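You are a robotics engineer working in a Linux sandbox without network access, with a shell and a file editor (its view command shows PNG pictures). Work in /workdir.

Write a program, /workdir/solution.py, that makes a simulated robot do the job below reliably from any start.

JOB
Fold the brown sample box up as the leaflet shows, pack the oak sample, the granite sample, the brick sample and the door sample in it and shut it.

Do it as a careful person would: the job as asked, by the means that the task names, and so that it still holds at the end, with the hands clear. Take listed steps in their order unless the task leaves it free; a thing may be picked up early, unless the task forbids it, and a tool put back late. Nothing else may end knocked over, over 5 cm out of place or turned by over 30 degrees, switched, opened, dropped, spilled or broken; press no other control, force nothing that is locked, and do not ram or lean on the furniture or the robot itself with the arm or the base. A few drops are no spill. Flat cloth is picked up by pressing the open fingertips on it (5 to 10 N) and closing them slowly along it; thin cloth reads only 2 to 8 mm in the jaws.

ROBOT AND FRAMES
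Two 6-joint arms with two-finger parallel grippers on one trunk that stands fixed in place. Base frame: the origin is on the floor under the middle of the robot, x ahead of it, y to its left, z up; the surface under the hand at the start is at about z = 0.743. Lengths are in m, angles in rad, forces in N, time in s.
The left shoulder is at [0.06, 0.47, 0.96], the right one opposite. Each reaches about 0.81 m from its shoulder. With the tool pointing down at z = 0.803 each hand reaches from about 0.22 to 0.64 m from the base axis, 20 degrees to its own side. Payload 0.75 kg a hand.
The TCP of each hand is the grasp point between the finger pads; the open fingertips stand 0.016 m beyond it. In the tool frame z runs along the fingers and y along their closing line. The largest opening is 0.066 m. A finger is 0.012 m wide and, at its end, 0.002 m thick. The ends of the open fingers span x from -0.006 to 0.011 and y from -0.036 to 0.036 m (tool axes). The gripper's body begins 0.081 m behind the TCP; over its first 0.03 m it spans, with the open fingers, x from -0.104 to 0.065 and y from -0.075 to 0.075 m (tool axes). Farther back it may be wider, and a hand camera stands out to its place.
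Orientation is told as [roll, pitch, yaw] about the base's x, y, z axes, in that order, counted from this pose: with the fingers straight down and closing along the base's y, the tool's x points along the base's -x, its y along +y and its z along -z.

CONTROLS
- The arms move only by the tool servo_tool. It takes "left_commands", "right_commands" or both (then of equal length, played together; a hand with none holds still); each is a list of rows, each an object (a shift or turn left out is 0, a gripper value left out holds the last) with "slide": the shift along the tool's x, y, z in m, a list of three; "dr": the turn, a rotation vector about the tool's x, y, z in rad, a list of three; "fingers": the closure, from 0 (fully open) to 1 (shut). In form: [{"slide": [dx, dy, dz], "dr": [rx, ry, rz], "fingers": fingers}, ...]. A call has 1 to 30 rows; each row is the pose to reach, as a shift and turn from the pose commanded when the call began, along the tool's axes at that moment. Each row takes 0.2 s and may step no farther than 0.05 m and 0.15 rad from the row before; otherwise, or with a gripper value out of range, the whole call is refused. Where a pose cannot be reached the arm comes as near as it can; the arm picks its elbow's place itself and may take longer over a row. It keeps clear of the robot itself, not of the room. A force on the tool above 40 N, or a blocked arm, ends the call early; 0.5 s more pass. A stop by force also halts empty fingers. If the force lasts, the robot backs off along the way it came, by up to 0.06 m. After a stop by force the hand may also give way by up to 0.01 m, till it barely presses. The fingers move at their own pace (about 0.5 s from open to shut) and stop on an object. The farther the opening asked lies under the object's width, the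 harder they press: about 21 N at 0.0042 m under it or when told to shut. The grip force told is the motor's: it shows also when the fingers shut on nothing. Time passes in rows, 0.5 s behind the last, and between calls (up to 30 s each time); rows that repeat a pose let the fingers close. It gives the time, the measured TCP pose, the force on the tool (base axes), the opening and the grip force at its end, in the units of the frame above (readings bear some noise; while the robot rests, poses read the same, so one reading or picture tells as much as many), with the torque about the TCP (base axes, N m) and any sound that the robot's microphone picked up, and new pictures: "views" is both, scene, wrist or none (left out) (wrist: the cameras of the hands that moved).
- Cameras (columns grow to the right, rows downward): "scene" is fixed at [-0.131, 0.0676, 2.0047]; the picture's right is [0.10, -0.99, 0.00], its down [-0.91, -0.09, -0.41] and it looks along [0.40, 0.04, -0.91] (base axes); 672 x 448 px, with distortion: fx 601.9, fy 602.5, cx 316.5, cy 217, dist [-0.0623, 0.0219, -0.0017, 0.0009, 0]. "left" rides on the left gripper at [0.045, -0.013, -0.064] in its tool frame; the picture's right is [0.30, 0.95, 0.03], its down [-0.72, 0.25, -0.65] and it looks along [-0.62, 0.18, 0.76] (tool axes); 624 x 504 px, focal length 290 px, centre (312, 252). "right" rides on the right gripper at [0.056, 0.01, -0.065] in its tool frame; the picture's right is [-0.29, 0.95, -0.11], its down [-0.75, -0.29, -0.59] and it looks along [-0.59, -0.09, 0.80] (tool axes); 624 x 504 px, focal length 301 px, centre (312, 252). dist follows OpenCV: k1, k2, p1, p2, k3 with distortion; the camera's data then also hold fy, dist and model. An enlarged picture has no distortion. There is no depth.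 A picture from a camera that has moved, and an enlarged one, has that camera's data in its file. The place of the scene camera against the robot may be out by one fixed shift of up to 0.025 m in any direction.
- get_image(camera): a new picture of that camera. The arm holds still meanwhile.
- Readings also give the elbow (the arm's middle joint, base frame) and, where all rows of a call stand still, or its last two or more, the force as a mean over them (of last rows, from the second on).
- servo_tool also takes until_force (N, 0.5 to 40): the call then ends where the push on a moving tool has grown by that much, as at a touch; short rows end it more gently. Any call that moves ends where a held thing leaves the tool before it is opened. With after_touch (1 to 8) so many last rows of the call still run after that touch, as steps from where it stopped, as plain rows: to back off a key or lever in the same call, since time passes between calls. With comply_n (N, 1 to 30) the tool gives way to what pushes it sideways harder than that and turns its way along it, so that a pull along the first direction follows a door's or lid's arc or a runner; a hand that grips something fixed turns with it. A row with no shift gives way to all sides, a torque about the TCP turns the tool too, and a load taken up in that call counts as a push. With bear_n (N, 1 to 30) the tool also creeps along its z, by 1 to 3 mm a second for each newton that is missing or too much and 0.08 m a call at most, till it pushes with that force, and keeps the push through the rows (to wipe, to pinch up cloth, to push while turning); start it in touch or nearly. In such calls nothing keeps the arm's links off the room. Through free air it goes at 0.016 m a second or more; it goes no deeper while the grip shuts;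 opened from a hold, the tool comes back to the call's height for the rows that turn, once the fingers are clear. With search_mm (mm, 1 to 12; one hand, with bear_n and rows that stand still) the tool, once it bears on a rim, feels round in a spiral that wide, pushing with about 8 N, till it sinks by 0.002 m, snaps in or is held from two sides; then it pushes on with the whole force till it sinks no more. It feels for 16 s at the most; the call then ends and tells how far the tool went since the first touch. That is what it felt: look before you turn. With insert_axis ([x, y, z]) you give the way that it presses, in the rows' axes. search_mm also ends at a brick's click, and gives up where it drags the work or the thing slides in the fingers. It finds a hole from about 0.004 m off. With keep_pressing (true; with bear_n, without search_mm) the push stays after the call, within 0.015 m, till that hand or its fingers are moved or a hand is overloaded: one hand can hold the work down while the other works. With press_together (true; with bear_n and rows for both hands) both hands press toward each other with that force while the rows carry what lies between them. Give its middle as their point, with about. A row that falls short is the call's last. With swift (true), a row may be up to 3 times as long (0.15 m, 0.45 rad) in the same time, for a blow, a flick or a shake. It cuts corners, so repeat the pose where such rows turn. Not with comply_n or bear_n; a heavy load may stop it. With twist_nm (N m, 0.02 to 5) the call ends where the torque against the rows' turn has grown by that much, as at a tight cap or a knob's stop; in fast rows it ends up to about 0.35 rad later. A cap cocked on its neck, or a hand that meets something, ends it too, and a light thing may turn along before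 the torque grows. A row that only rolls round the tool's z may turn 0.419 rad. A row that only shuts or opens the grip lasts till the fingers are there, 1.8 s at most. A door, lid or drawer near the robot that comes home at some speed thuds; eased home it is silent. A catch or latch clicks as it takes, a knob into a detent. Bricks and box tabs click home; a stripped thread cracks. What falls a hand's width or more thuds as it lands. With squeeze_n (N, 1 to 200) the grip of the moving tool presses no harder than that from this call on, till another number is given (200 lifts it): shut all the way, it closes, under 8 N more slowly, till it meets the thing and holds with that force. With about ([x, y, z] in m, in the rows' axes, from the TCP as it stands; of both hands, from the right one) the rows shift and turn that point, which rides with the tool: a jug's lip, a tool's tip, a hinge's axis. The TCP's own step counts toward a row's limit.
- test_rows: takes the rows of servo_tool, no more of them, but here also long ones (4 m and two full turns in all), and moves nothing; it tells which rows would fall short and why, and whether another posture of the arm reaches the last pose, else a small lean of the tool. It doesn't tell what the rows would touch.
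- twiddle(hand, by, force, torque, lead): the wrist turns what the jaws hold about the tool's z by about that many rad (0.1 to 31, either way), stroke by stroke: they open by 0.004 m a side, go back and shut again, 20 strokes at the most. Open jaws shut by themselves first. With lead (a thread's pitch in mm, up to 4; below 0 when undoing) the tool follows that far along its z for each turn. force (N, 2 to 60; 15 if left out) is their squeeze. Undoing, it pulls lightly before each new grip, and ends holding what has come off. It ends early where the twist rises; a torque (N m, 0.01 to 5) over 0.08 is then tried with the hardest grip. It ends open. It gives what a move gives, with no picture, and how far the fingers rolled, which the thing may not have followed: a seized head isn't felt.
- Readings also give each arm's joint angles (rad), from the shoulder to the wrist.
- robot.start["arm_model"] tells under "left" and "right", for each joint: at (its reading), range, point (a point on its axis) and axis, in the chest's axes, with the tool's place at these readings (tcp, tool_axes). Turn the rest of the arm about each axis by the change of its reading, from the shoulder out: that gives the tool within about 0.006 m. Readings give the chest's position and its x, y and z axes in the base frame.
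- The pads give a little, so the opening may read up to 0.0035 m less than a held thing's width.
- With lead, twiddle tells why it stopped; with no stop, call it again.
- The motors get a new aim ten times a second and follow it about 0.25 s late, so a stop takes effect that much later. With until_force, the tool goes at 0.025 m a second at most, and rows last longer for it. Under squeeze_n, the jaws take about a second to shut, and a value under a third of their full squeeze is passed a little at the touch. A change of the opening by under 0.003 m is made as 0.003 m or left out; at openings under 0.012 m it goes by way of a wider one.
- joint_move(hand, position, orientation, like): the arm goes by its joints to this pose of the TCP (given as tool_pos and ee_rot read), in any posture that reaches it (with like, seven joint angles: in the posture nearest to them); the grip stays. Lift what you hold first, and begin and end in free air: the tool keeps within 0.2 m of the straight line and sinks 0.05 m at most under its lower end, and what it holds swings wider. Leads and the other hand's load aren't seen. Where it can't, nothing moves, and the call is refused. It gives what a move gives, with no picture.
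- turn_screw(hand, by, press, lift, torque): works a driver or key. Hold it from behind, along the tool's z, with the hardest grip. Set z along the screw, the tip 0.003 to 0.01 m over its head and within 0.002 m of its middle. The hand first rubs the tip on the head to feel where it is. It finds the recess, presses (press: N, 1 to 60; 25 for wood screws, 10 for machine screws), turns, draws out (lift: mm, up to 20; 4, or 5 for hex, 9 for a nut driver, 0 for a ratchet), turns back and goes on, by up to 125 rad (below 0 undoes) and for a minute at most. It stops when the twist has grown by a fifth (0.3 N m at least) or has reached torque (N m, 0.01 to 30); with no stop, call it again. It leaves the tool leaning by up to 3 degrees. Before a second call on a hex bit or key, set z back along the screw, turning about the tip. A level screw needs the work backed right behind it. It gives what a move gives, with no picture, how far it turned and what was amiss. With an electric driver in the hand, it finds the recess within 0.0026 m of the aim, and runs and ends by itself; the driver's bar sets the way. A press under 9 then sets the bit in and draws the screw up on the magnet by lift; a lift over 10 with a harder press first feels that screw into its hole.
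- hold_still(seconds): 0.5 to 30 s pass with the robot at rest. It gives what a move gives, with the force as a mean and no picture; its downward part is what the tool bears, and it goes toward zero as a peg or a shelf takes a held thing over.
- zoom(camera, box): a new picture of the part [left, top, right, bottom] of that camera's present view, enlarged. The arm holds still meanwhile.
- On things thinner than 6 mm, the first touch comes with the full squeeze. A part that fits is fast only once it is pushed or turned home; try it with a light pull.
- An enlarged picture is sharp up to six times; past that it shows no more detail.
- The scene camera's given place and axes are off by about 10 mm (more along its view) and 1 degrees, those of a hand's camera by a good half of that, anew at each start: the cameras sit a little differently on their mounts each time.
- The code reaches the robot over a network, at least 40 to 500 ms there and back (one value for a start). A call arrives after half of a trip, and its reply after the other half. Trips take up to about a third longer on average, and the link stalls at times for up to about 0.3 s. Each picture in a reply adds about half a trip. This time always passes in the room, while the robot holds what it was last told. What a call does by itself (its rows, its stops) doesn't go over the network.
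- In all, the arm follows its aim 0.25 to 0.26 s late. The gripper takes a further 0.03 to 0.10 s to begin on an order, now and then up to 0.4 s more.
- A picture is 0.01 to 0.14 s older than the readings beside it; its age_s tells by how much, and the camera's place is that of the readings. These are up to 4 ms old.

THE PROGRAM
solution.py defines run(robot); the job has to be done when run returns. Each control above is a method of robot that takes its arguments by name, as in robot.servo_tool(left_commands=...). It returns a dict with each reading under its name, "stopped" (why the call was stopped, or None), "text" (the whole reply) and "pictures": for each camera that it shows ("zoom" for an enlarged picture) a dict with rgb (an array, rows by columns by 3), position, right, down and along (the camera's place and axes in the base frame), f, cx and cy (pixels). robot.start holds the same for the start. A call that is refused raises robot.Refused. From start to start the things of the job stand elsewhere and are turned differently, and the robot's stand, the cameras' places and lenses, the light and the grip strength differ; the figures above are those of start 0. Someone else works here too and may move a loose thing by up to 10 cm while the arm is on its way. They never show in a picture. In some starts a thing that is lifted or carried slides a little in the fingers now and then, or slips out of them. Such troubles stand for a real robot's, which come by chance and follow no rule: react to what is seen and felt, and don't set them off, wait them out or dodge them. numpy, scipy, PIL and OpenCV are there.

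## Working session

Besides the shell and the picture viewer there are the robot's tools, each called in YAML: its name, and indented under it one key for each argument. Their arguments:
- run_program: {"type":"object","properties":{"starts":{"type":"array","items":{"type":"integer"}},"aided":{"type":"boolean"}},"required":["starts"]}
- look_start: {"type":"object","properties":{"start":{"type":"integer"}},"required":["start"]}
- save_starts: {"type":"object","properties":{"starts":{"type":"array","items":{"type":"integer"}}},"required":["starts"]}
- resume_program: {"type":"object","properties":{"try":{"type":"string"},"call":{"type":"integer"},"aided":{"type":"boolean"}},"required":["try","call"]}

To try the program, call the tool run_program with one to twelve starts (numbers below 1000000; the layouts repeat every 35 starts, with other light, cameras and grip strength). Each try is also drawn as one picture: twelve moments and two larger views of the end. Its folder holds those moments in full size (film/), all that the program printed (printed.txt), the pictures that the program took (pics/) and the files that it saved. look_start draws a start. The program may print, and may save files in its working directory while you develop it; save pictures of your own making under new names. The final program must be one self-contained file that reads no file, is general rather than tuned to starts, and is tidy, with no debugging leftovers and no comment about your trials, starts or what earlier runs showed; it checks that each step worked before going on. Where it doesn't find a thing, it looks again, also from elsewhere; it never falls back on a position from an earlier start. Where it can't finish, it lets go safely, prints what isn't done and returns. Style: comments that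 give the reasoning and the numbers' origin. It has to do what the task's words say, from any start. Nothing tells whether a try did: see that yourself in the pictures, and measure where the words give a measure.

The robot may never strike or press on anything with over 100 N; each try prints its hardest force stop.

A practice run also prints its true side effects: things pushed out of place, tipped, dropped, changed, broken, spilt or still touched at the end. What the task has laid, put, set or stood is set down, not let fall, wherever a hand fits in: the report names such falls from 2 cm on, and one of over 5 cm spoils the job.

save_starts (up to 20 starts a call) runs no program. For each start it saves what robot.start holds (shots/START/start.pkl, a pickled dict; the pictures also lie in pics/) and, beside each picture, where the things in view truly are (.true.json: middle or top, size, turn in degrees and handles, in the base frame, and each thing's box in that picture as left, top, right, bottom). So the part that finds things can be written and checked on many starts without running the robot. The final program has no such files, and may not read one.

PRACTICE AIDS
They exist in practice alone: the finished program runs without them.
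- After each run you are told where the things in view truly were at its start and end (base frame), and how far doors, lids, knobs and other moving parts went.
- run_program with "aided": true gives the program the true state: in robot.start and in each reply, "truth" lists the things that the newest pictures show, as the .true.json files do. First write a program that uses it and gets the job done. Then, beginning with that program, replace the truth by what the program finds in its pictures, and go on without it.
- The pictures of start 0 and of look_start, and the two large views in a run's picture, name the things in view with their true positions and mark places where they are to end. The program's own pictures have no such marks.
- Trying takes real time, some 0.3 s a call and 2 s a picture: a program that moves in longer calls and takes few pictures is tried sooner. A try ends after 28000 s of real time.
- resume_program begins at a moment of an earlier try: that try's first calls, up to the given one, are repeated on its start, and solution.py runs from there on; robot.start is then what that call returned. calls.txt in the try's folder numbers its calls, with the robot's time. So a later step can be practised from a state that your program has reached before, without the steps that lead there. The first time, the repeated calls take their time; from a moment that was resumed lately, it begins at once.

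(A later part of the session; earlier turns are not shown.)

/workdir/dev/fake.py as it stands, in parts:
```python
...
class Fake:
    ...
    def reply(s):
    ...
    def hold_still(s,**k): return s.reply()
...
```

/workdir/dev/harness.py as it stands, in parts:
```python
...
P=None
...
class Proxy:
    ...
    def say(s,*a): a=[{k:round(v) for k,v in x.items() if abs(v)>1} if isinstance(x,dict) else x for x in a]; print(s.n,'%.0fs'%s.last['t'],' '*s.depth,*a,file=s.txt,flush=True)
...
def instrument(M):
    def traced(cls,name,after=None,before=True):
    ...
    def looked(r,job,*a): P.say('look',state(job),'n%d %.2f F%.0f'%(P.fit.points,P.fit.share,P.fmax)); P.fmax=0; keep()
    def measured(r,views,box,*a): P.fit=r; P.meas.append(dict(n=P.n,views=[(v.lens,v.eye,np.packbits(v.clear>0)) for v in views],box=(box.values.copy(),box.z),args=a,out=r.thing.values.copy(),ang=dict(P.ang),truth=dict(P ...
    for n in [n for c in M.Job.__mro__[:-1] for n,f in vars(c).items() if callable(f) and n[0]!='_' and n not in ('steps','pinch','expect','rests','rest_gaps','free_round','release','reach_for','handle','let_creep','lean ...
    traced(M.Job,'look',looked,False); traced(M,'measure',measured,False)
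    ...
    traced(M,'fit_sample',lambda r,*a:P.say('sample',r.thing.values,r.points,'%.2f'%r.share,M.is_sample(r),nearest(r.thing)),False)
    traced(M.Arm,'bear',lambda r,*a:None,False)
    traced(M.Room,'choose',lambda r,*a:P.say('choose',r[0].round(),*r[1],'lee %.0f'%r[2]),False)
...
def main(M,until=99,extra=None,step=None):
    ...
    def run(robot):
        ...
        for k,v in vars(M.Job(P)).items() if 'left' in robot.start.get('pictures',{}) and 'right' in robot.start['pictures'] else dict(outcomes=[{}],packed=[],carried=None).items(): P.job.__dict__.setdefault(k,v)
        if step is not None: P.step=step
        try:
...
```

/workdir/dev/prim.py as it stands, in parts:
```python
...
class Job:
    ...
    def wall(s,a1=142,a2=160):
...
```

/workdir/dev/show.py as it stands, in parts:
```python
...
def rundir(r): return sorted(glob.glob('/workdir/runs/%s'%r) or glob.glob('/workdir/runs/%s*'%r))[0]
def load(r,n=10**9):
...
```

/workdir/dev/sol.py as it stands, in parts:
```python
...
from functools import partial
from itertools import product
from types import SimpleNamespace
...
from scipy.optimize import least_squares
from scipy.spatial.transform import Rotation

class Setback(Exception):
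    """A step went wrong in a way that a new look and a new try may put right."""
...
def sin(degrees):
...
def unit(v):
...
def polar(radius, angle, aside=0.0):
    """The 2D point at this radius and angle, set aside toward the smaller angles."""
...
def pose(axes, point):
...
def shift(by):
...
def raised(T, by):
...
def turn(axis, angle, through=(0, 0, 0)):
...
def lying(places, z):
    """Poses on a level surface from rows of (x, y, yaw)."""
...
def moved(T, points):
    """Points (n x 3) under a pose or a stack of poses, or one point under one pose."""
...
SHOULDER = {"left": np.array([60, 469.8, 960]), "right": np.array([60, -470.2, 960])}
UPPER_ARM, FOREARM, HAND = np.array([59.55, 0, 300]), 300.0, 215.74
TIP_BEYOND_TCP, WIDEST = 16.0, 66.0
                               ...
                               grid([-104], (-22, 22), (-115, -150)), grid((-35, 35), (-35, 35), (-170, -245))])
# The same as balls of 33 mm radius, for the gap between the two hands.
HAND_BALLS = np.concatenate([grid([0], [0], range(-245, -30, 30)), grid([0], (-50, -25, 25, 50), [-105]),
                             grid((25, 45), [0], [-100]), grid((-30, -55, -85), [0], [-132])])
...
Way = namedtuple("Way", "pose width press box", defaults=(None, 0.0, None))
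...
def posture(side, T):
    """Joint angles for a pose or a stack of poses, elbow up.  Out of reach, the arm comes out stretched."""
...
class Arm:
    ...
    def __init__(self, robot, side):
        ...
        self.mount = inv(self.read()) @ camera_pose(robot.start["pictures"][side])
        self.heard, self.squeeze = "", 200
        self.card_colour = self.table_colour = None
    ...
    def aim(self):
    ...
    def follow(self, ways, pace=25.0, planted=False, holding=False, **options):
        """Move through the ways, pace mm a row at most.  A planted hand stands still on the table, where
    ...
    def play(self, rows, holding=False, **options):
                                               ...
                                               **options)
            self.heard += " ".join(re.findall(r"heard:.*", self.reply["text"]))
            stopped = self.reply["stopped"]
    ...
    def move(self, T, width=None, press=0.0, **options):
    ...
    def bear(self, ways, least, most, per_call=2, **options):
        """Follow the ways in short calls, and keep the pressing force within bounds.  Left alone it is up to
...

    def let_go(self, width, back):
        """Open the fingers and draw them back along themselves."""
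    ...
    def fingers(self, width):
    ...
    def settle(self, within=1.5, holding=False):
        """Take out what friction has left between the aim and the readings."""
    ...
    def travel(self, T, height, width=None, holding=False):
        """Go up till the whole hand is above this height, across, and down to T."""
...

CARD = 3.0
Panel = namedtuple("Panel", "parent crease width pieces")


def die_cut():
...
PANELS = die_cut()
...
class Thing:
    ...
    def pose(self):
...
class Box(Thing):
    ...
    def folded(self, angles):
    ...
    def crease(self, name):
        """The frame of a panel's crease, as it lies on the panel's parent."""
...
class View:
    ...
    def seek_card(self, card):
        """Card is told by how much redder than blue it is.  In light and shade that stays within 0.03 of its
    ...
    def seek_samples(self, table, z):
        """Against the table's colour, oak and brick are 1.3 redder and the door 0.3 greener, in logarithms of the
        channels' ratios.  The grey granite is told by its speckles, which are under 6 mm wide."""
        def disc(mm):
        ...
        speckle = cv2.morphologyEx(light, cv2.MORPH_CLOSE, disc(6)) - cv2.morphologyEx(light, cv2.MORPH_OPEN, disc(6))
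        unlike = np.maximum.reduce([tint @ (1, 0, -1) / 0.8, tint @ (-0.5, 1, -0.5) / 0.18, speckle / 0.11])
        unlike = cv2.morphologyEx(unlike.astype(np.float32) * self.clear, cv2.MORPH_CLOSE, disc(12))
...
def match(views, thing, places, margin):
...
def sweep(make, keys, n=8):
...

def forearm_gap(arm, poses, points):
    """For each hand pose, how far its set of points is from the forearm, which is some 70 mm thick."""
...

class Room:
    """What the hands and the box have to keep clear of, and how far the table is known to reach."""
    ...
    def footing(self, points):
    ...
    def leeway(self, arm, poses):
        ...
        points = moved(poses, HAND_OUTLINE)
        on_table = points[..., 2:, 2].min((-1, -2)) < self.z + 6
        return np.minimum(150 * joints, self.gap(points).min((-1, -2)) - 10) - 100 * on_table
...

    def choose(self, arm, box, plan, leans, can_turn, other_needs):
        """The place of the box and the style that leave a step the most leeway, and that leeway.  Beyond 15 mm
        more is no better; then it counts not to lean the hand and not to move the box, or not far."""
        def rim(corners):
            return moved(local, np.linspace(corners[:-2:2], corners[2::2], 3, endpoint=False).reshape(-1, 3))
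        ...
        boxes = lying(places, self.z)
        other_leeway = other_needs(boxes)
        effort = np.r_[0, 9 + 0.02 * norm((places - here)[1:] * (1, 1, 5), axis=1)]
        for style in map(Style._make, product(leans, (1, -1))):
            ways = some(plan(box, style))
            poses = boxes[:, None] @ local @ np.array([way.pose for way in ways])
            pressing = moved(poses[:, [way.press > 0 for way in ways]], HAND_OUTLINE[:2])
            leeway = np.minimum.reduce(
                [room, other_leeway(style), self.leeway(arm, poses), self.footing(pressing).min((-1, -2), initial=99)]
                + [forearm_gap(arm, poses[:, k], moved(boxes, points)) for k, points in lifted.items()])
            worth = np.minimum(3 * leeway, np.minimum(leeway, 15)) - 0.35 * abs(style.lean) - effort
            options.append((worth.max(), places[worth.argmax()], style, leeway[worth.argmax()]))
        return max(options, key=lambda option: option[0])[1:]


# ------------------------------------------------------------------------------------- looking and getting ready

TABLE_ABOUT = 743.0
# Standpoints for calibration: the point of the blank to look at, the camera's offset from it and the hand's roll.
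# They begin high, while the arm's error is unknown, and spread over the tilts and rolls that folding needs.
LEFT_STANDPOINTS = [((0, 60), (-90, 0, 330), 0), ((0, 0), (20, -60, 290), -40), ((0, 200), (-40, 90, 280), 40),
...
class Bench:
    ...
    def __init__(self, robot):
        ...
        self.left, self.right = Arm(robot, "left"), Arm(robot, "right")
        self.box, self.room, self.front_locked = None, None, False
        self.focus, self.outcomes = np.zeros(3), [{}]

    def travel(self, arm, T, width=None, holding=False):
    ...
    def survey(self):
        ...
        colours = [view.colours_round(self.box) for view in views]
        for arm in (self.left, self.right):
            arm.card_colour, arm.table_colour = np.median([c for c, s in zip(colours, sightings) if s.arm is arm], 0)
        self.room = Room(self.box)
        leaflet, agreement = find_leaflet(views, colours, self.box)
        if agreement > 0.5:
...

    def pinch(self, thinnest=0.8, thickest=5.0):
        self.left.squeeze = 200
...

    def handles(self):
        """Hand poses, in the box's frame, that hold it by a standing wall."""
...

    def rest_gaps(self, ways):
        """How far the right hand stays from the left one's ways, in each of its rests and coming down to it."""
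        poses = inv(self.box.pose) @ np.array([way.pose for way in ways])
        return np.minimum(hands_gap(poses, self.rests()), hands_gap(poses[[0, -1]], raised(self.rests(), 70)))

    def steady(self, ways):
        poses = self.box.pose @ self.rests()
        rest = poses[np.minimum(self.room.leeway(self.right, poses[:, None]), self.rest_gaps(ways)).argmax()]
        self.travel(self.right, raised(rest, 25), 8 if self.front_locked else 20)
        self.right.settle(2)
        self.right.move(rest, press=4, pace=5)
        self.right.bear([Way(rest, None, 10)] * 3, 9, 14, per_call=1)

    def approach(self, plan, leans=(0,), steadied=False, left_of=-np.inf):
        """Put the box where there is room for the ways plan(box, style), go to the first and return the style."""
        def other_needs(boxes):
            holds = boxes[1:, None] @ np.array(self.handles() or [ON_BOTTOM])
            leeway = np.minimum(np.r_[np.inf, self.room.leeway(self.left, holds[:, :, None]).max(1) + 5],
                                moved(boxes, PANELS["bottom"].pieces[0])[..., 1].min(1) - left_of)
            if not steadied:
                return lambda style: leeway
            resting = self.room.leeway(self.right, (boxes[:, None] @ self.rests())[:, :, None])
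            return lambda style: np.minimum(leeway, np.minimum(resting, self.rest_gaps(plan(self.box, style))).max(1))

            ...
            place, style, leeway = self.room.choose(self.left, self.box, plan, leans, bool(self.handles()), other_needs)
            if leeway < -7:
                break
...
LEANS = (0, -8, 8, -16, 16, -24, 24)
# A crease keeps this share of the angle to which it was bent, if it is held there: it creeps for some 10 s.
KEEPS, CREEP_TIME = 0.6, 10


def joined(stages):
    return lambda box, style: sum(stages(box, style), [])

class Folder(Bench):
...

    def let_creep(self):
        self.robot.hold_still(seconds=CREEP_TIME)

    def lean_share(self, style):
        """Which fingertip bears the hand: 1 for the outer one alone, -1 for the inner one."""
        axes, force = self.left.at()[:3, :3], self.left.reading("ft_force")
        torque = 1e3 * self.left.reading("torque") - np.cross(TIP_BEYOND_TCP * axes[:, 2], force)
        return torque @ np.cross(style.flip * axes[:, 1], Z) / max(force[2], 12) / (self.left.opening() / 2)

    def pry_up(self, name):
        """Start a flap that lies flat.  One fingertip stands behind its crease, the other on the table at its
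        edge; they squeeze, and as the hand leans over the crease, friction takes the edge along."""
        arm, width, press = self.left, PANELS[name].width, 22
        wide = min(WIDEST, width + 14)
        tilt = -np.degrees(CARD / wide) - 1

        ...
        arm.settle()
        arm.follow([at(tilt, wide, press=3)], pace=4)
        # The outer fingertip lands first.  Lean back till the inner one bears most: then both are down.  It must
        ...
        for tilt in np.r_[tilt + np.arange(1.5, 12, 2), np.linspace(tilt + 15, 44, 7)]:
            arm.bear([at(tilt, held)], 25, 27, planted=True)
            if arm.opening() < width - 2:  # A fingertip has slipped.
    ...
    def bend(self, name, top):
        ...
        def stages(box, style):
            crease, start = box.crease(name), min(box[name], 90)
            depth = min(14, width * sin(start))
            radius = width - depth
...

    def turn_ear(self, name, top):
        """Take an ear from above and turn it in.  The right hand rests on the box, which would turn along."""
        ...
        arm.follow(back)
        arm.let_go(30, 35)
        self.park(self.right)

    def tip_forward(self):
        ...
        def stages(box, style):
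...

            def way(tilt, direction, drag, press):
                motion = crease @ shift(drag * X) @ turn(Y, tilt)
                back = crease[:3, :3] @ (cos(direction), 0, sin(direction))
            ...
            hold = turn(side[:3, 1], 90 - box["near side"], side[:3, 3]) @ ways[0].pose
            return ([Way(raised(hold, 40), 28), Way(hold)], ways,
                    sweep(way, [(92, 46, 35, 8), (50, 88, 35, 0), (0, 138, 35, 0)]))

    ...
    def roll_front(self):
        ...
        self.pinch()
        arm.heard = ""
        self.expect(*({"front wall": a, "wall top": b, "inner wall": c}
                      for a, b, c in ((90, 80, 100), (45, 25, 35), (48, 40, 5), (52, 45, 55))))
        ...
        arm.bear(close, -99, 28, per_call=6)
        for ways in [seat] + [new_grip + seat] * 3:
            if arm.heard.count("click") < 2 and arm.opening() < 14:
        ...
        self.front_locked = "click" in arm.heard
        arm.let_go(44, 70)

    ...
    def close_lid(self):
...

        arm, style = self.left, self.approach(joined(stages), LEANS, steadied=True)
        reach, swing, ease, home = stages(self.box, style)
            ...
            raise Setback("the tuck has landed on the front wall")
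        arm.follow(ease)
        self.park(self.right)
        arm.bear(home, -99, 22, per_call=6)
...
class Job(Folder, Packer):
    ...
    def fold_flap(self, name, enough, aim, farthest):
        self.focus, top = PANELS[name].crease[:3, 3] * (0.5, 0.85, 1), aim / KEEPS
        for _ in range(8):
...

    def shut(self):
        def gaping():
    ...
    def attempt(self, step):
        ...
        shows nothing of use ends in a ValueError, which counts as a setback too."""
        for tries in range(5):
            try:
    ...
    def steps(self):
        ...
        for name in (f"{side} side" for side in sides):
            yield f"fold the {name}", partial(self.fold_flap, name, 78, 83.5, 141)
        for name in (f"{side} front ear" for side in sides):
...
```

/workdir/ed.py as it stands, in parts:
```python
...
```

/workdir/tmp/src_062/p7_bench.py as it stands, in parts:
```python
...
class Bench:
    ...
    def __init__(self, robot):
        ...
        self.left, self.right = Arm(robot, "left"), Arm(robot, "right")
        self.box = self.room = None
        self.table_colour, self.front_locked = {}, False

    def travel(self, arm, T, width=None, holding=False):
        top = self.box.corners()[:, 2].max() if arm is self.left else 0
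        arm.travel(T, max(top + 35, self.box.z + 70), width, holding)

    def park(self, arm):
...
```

```bash
cd /workdir && cat > tmp/e.py <<'E'
from ed import *
sub(4,'oak and brick are 1.3 redder and the door 0.3 greener, in logarithms of the\n        channels','oak and brick are 0.9 or more redder and the door 0.3 greener, in logarithms of\n        the channels')
sub(4,'(1, 0, -1) / 0.8,','(1, 0, -1) / 0.6,')
sub(9,'self.focus, top = PANELS[name].crease[:3, 3] * (0.5, 0.85, 1), aim / KEEPS','self.focus, top = PANELS[name].crease[:3, 3] * (0.75, 0.85, 1) - 28 * X, aim / KEEPS')
sub(9,'name, 78, 83.5, 141)','name, 84.5, 88, 152)')
# creep, pinch
cut(8,'    def let_creep(self):','    def lean_share','')
sub(8,'''# A crease keeps this share of the angle to which it was bent, if it is held there: it creeps for some 10 s.
KEEPS, CREEP_TIME = 0.6, 10
''','')
sub(3,'CARD = 3.0\n','''CARD = 3.0
# A crease keeps this share of the angle to which it was bent, if it is held there: it creeps for some 10 s.
KEEPS, CREEP_TIME = 0.6, 10
''')
cut(7,'    def pinch(self','    def handles','''    def let_creep(self):
        self.left.reply = self.robot.hold_still(seconds=CREEP_TIME)

    def pinch(self, thinnest=0.8, thickest=5.0):
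        """Shut the fingers on the card.  A crease that is too stiff for them softens while it is held."""
        self.left.squeeze = 200
        self.left.fingers(0)
        before = thickest + 15
        while thickest < self.left.opening() < before - 0.3:
            before = self.left.opening()
            self.let_creep()
        if not thinnest < self.left.opening() < thickest:
            raise Setback("the fingers have not got hold of the card")

''')
sub(7,'''self.box, self.room, self.front_locked = None, None, False
        self.focus, self.outcomes = np.zeros(3), [{}]
''','''self.box = self.room = None
        self.focus, self.outcomes = np.zeros(3), [{}]

    @property
    def front_locked(self):
        return self.left.clicks > 0
''')
sub(2,'self.heard, self.squeeze = "", 200','self.clicks, self.squeeze = 0, 200')
sub(2,'self.heard += " ".join(re.findall(r"heard:.*", self.reply["text"]))','self.clicks += "".join(re.findall(r"heard:.*", self.reply["text"])).count("click")')
# pry
sub(8,'arm.follow([at(tilt, wide, press=3)], pace=4)','arm.bear([at(tilt, wide, press=3)], -99, 10, pace=4)')
sub(8,'arm.bear([at(tilt, held)], 25, 27, planted=True)','arm.bear([at(tilt, held)], *((25, 27) if tilt < 15 else (21, 23)), planted=True)')
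# bend
cut(8,'            depth = min(14, width * sin(start))','    def turn_ear','''            depth = min(16, width * sin(start) - 3)
            radius = width - depth

            def wedge(angle, spare):
                # The outer finger lies against the flap's edge, the inner one's tip on its face.  Friction keeps
                # the edge from sliding, so the hand has to rise with it.
                opening = CARD + depth / np.tan(np.radians(angle))
                tip = polar(width, angle, CARD / 2) - (0, depth)
                return Way(across(crease, style, tip, 90, min(opening, WIDEST - spare) / 2), spare and opening + spare)

            def over(angle, direction, opening, grip, press):
                return Way(across(crease, style, polar(radius, angle, CARD / 2), direction, opening / 2), grip, press)

            # Leaning past 147 degrees, the hand would touch the table.  To go farther it opens and stands up
            # again, and its upper fingertip alone presses the flap down.
            spare, rest = 12 if start < 60 else 28, KEEPS * top + 4
            firm = (top, top, CARD, 0, 4) if top <= 147 else (141, 141, CARD, 0, 4)
            onward = [[firm, (rest, rest, CARD, 0, 0)]] if top <= 147 else [
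                [firm, (145, 120, 20, 20, 7), (150, 100, 26, 26, 8), (top, 92, 26, 26, 8)],
                [(top, 92, 26, 26, 8), (140, 100, 26, 26, 5), (120, 110, 20, 20, 2), (rest, rest, 20, 20, 0)]]
            return ([Way(raised(wedge(start, spare).pose, 25), wedge(start, spare).width)],
                    sweep(wedge, [(start, spare)] + [(start, 0)] * 2, 3) + sweep(wedge, [(start, 0), (90, 0)], 20),
                    sweep(over, [(90, 90, CARD, 0, 0), firm]), *(sweep(over, keys) for keys in onward))

        style = self.approach(joined(stages), LEANS)
        _, upright, *onward, back = stages(self.box, style)
        arm.settle()
        self.expect({name: KEEPS * top})
        arm.follow(upright, pace=6)
        self.pinch(thickest=8)
        for ways in onward:
            arm.follow(ways)
            self.let_creep()
        arm.follow(back)
        arm.let_go(34, 35)

''')
sub(6,'< self.z + 6','< self.z + 2')
sub(8,'''        arm.let_go(30, 35)
        self.park(self.right)''','''        arm.let_go(30, 35)
        self.stop_steadying()''')
sub(8,'''        arm.follow(ease)
        self.park(self.right)''','''        arm.follow(ease)
        self.stop_steadying()''')
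# tip forward
sub(8,'''            def way(tilt, direction, drag, press):
                motion = crease @ shift(drag * X) @ turn(Y, tilt)''','''            def way(tilt, direction, drag, press, lift=0):
                motion = crease @ shift((drag, 0, lift)) @ turn(Y, tilt)''')
sub(8,'''            return ([Way(raised(hold, 40), 28), Way(hold)], ways,
                    sweep(way, [(92, 46, 35, 8), (50, 88, 35, 0), (0, 138, 35, 0)]))''','''            # The grip creeps up the side by as much as 8 mm, so the hand ends that much higher.
            return ([Way(hold @ shift(-45 * Z), 28), Way(hold)], ways,
                    sweep(way, [(92, 46, 35, 8, 0), (50, 88, 35, 0, 0), (0, 138, 35, 0, 8)]))''')
# roll front
sub(8,'        arm.heard = ""\n','')
cut(8,'        for ways in [seat] + [new_grip + seat] * 3:','        arm.let_go(44, 70)','''        self.pinch(5, 14)
        for way in seat + (new_grip + seat) * 3:
            if arm.clicks < 2:
                arm.bear([way], -99, 24)
''')
# rests
cut(6,'def forearm_gap','class Room','''def forearm(arm, poses):
    """For each hand pose, where the elbow is and which way the forearm runs from it."""
    elbow = SHOULDER[arm.side] + Rotation.from_euler("ZY", posture(arm.side, poses)[:, :2]).apply(UPPER_ARM)
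    return elbow[:, None], unit(poses[:, :3, 3] - HAND * poses[:, :3, 2] - elbow)[:, None]


def forearm_gap(arm, poses, points):
    """For each hand pose, how far its set of points is from the forearm, which is some 70 mm thick."""
    elbow, along = forearm(arm, poses)
    points = points - elbow
    return norm(points - along * np.clip((points * along).sum(-1, keepdims=True), 0, FOREARM), axis=-1).min(-1) - 35


def balls(arm, poses):
    """For each hand pose, the middles of balls that make up the hand and the forearm."""
    elbow, along = forearm(arm, poses)
    return np.concatenate([moved(poses, HAND_BALLS), elbow + along * np.arange(0, FOREARM, 30)[:, None]], 1)


''')
cut(7,'    def rest_gaps','    def approach','''    def rest_gaps(self, ways):
        """How far the right arm stays from the left one's ways, in each of its rests and coming to it.  The robot
        keeps its arms some 15 mm apart."""
        left = balls(self.left, np.array([way.pose for way in ways[::3]])).reshape(-1, 3)
        right = np.concatenate([balls(self.right, self.box.pose @ raised(self.rests(), up) @ shift(-back * Z))
                                for up, back in ((0, 0), (15, 0), (15, 90))], 1)
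        return norm(right[:, :, None] - left, axis=-1).min((1, 2)) - 2 * BALL - 15

    def steady(self, ways):
        arm, poses = self.right, self.box.pose @ self.rests()
        rest = poses[np.minimum(2 * self.room.leeway(arm, poses[:, None]), self.rest_gaps(ways)).argmax()]
        self.travel(arm, raised(rest, 15) @ shift(-90 * Z), 8 if self.front_locked else 20)
        arm.move(raised(rest, 15))
        arm.settle(2)
        arm.move(rest, press=4, pace=5)
        arm.bear([Way(rest, None, 10)] * 3, 9, 14, per_call=1)

    def stop_steadying(self):
        above = raised(self.right.aim(), 8)
        self.right.follow([Way(above), Way(above @ shift(-90 * Z))], pace=12)
        self.park(self.right)

''')
sub(2,'# The same as balls of 33 mm radius, for the gap between the two hands.\n','# The same as balls, for the gap between the two arms.\nBALL = 33.0\n')
sub(9,'''        for arm in (self.left, self.right):
            if arm.aim()[2, 3] < TABLE_ABOUT + 200:
                with suppress(Setback):
                    arm.let_go(min(arm.opening() + 30, WIDEST), 40)''','''        for arm, back in ((self.right, 90), (self.left, 40)):
            if arm.aim()[2, 3] < TABLE_ABOUT + 200:
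                with suppress(Setback):
                    arm.let_go(min(arm.opening() + 30, WIDEST), back)''')
cut(9,'    def shut(self):','    def let_go','''    def lid_gap(self):
        """By how many degrees the lid stands open.  That shows only from low down, beyond the far side wall."""
        view = self.view_from(self.left, moved(self.box.pose, (0, -30, 55)), self.box.pose[:3, :3] @ (-190, 0, 160),
                              self.box.values[2])
        view.seek_card(self.left.card_colour)
        gaps = np.arange(40)
        agreement = [match([view], self.box.folded({"lid": 180 - gap - self.box["back wall"]}),
                           self.box.values[None, :3], 3) for gap in gaps]
        return gaps[np.argmax(agreement - 3 * gaps)]

    def shut(self):
        self.focus = 40 * Z
        if self.box["lid"] < 70 or self.lid_gap() > 3:
            self.close_lid()
            self.look()
            if self.box["lid"] < 70 or self.lid_gap() > 3:
                raise Setback("the lid does not stay shut")

''')
sub(9,'for tries in range(5)','for tries in range(6)')
h='dev/harness.py'
sub(h,"'steps','pinch',","'steps','pinch','steady','stop_steadying','withdraw','lid_gap',")
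sub(h,"    traced(M.Arm,'bear'","    traced(M.Job,'lid_gap',lambda r,*a:P.say('lid_gap',r),False)\n    traced(M.Arm,'bear'")
sub(h,"        if step is not None: P.step=step","        for a in (P.job.left,P.job.right): a.__dict__.setdefault('clicks',2*P.job.__dict__.get('front_locked',0))\n        if step is not None: P.step=step")
sub(h,"def measured(r,views,box,*a): P.fit=r;","def measured(r,views,box,*a): P.fit=r if P.__dict__.get('fitn')!=P.n or r.points*r.share**3>P.fit.points*P.fit.share**3 else P.fit; P.fitn=P.n;")
E
PYTHONPATH=. python3 tmp/e.py && cat > dev/plan.py <<'E'
"""plan.py RUN:n:method[:args]: what approach() chooses from a saved state"""
from show import *
import sol
class Stop(Exception): pass
def test(r,n,m,*args):
    L,J=load(r,int(n)); out=[]
    for a in (J.left,J.right): a.__dict__.setdefault('clicks',2*J.__dict__.get('front_locked',0))
    ch=J.room.choose
    def choose(*a):
        p,s,l=ch(*a); out.append('%s %s lee %.0f'%(p.round(),tuple(s),l)); return p,s,l
    J.room.choose=choose; J.look=lambda:None
    def slide(p): J.box.values[:3]=p
    J.slide_to=slide; J.hover=lambda w:None
    def steady(ways):
        g=J.rest_gaps(ways); l=J.room.leeway(J.right,(J.box.pose@J.rests())[:,None]); k=np.minimum(2*l,g).argmax(); out.append('rest %s gap %.0f lee %.0f'%(list(product((-1,1),'ab',(70,90,110),(1,-1)))[k],g[k],l[k]))
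    J.steady=steady; ap=J.approach
    def approach(*a,**k): ap(*a,**k); raise Stop
    J.approach=approach; t=time.time()
    try: getattr(J,m)(*[float(a) if a[0].isdigit() else a for a in args])
    except Stop: pass
    except Setback as e: out.append(str(e))
    print(r,m,*args,'|',*dict.fromkeys(out),'%.0fs'%(time.time()-t))
if __name__=='__main__':
    for a in sys.argv[1:]: test(*a.split(':'))
E
cat > tmp/a.py <<'E'
from plan import *
def at(r,step): return min(s[0] for s in pickle.load(open(rundir(r)+'/states.pkl','rb')) if s[3]==step)
for s in (0,5,12,14,15):
    r='074_start%d'%s
    if s!=5:
        test(r,at(r,4),'turn_ear','far front ear','141'); test(r,at(r,5),'turn_ear','near front ear','141')
    if s in(12,14): test(r,at(r,8),'turn_ear','far back ear','148'); test(r,at(r,9),'turn_ear','near back ear','148')
test('074_start14',844,'close_lid'); test('074_start7',850,'close_lid'); test('073_start11',910,'close_lid')
test('074_start12',200,'bend','near side','146.7');test('074_start5',146,'bend','far side','146.7');test('074_start0',130,'bend','far side','146.7')
E
./py tmp/a.py
```

```text
074_start0 turn_ear far front ear 141 | [398. 241.  25.] (0, 1) lee 14 rest (-1, 'a', 70, -1) gap 50 lee 14 2s
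074_start0 turn_ear near front ear 141 | [350. 220.   8.] (0, 1) lee 14 rest (1, 'a', 90, -1) gap 30 lee 14 3s
074_start12 turn_ear far front ear 141 | [365. 320.   8.] (0, 1) lee 10 rest (-1, 'b', 70, -1) gap 77 lee 13 3s
074_start12 turn_ear near front ear 141 | [373. 320.   6.] (0, 1) lee -15 there is no room for this step 1s
074_start12 turn_ear far back ear 148 | [350. 300.  16.] (0, -1) lee 15 rest (-1, 'b', 70, 1) gap 121 lee 15 3s
074_start12 turn_ear near back ear 148 | [410. 260.  16.] (0, -1) lee 17 rest (-1, 'a', 70, 1) gap 23 lee 17 3s
074_start14 turn_ear far front ear 141 | [455. 280. -24.] (0, 1) lee 23 rest (-1, 'b', 70, 1) gap 60 lee 22 3s
074_start14 turn_ear near front ear 141 | [451. 276. -26.] (0, 1) lee 8 rest (1, 'a', 110, -1) gap 34 lee 12 2s
074_start14 turn_ear far back ear 148 | [425. 240. -24.] (0, -1) lee 17 rest (-1, 'b', 110, 1) gap 90 lee 17 4s
074_start14 turn_ear near back ear 148 | [455. 220. -24.] (0, -1) lee 20 rest (-1, 'b', 110, 1) gap 42 lee 20 4s
074_start15 turn_ear far front ear 141 | [425. 280.   0.] (0, 1) lee 21 rest (-1, 'b', 90, 1) gap 56 lee 23 4s
074_start15 turn_ear near front ear 141 | [440. 220.  -8.] (0, 1) lee 16 rest (1, 'a', 90, -1) gap 25 lee 16 4s
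074_start14 close_lid | [455. 220. -24.] (0, 1) lee 17 rest (-1, 'b', 70, -1) gap 19 lee 17 18s
074_start7 close_lid | [425. 232. -17.] (-8, 1) lee 8 rest (-1, 'a', 70, -1) gap 13 lee 8 14s
073_start11 close_lid | [395. 260.  24.] (0, 1) lee 19 rest (-1, 'b', 70, 1) gap 19 lee 22 22s
074_start12 bend near side 146.7 | [395. 380.  24.] (0, 1) lee 15 4s
074_start5 bend far side 146.7 | [290. 420.  14.] (-16, 1) lee 11 0s
074_start0 bend far side 146.7 | [335. 210.  24.] (0, 1) lee 14 0s
```

```bash
cd /workdir && cat > tmp/e.py <<'E'
from ed import *
sub(6,'''can_turn, other_needs):
        """The place of the box and the style that leave a step the most leeway, and that leeway.  Beyond 15 mm
        more is no better; then it counts not to lean the hand and not to move the box, or not far."""
''','''can_turn, other_leeway):
        """The place of the box and the style that leave a step the most leeway, and that leeway.  Beyond 15 mm
        more is no better; then it counts not to lean the hand and not to move the box, or not far.  Further needs
        are told by other_leeway(box's pose, hand's poses), which is asked only where it can matter."""
        def worth(leeway):
            return min(3 * leeway, leeway, 15)

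''')
cut(6,'        other_leeway = other_needs(boxes)',None,'''        effort = np.r_[0, 9 + 0.02 * norm((places - here)[1:] * (1, 1, 5), axis=1)]
        for style in map(Style._make, product(leans, (1, -1))):
            ways = some(plan(box, style))
            poses = boxes[:, None] @ local @ np.array([way.pose for way in ways])
            pressing = moved(poses[:, [way.press > 0 for way in ways]], HAND_OUTLINE[:2])
            leeways = np.minimum.reduce(
                [room, self.leeway(arm, poses), self.footing(pressing).min((-1, -2), initial=99)]
                + [forearm_gap(arm, poses[:, k], moved(boxes, points)) for k, points in lifted.items()])
            options += zip(leeways, effort + 0.35 * abs(style.lean), places, poses, repeat(style))
        best, most = None, -np.inf
        for leeway, cost, place, poses, style in sorted(options, key=lambda option: option[1] - worth(option[0])):
            if worth(leeway) - cost <= most or best and leeway < -20:
                break
            leeway = min(leeway, other_leeway(lying(place, self.z), poses))
            if worth(leeway) - cost > most:
                best, most = (place, style, leeway), worth(leeway) - cost
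        return best
''')
sub(1,'from itertools import product','from itertools import product, repeat')
sub(1,'from scipy.spatial.transform','from scipy.spatial.distance import cdist\nfrom scipy.spatial.transform')
cut(7,'    def rest_gaps','        self.travel(arm, raised(rest, 15)','''    def best_rest(self, rests, poses):
        """The rest that leaves the most leeway while the left hand goes through the poses, and that leeway.  The
        right hand comes and goes at the first and the last of them.  The robot keeps its arms 15 mm apart."""
        def gaps(right, left):
            distances = cdist(balls(self.right, right).reshape(-1, 3), balls(self.left, left).reshape(-1, 3))
            return distances.reshape(len(right), -1).min(1) - 2 * BALL - 15

        leeway = self.room.leeway(self.right, np.stack([raised(rests, 15) @ shift(-90 * Z), rests], 1))
        rests, leeway = (values[leeway >= min(leeway.max(), -7)] for values in (rests, leeway))
        leeway = np.minimum.reduce([leeway, gaps(rests, poses), gaps(raised(rests, 15) @ shift(-60 * Z), poses[[0, -1]])])
        return rests[leeway.argmax()], leeway.max()

    def steady(self, ways):
        arm, (rest, _) = self.right, self.best_rest(self.box.pose @ self.rests(), np.array([way.pose for way in ways]))
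''')
cut(7,'        def other_needs(boxes):','            if leeway < -7:','''        def other_leeway(box, poses):
            leeways = [moved(box, PANELS["bottom"].pieces[0])[:, 1].min() - left_of]
            if not np.allclose(box, self.box.pose):
                leeways.append(self.room.leeway(self.left, (box @ np.array(handles or [ON_BOTTOM]))[:, None]).max() + 5)
            if steadied:
                leeways.append(self.best_rest(box @ rests, poses)[1])
            return min(leeways)

        handles, rests = self.handles(), self.rests()
        for slides_left in (3, 2, 1, 0):
            place, style, leeway = self.room.choose(self.left, self.box, plan, leans, bool(handles), other_leeway)
''')
sub(6,'np.arange(0, FOREARM, 30)','np.arange(100, FOREARM, 35)')
sub(8,'''        arm, style = self.left, self.approach(joined(stages), LEANS, steadied=True)''','''        arm, style = self.left, self.approach(joined(stages, 3), LEANS, steadied=True)''')
sub(8,'''def joined(stages):
    return lambda box, style: sum(stages(box, style), [])''','''def joined(stages, count=None):
    """A plan made of a fold's stages, or of the first so many."""
    return lambda box, style: sum(stages(box, style)[:count], [])''')
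sub('dev/plan.py',"""g=J.rest_gaps(ways); l=J.room.leeway(J.right,(J.box.pose@J.rests())[:,None]); k=np.minimum(2*l,g).argmax(); out.append('rest %s gap %.0f lee %.0f'%(list(product((-1,1),'ab',(70,90,110),(1,-1)))[k],g[k],l[k]))""","""T,l=J.best_rest(J.box.pose@J.rests(),np.array([w.pose for w in ways])); T=inv(J.box.pose)@T; out.append('rest %.0f %s lee %.0f'%(T[0,3],T[:3,2],l))""")
sub('dev/harness.py',"'rest_gaps'","'best_rest'")
E
PYTHONPATH=. python3 tmp/e.py && ./py tmp/a.py | sed 's/074_//'
```

```text
start0 turn_ear far front ear 141 | [398. 241.  25.] (0, 1) lee 14 rest -55 [ 0.2  0.5 -0.9] lee 14 2s
start0 turn_ear near front ear 141 | [380. 220.   8.] (0, 1) lee 15 rest 55 [ 0.2  0.5 -0.9] lee 15 3s
start12 turn_ear far front ear 141 | [365. 320.   8.] (0, 1) lee 10 rest -55 [ 0.2  0.6 -0.7] lee 13 3s
start12 turn_ear near front ear 141 | [373. 320.   6.] (0, 1) lee -3 rest -55 [ 0.   0.7 -0.7] lee -2 1s
start12 turn_ear far back ear 148 | [350. 300.  16.] (0, -1) lee 15 rest -90 [ 0.3  0.8 -0.5] lee 15 3s
start12 turn_ear near back ear 148 | [410. 260.  16.] (0, -1) lee 17 rest -90 [ 0.2  0.7 -0.7] lee 17 3s
start14 turn_ear far front ear 141 | [455. 280. -24.] (0, 1) lee 23 rest -55 [-0.2  0.6 -0.7] lee 23 3s
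start14 turn_ear near front ear 141 | [451. 276. -26.] (0, 1) lee 8 rest 55 [ 0.2  0.5 -0.9] lee 14 2s
start14 turn_ear far back ear 148 | [425. 240. -24.] (0, -1) lee 17 rest -90 [-0.3  0.8 -0.5] lee 17 3s
start14 turn_ear near back ear 148 | [455. 220. -24.] (0, -1) lee 20 rest -90 [ 0.   0.7 -0.7] lee 20 3s
start15 turn_ear far front ear 141 | [425. 280.   0.] (0, 1) lee 21 rest -55 [ 0.2  0.5 -0.9] lee 26 3s
start15 turn_ear near front ear 141 | [440. 240.  -8.] (0, 1) lee 16 rest 55 [ 0.2  0.5 -0.9] lee 16 3s
start14 close_lid | [440. 260. -16.] (0, 1) lee 12 rest -90 [ 0.3  0.8 -0.5] lee 12 15s
start7 close_lid | [425. 232. -17.] (0, 1) lee 4 rest -90 [ 0.2  0.7 -0.7] lee 4 12s
073_start11 close_lid | [395. 280.  16.] (0, 1) lee 19 rest -90 [ 0.3  0.8 -0.5] lee 21 17s
start12 bend near side 146.7 | [395. 380.  24.] (0, 1) lee 15 3s
start5 bend far side 146.7 | [290. 420.  14.] (-16, 1) lee 11 0s
start0 bend far side 146.7 | [335. 210.  24.] (0, 1) lee 14 0s
```

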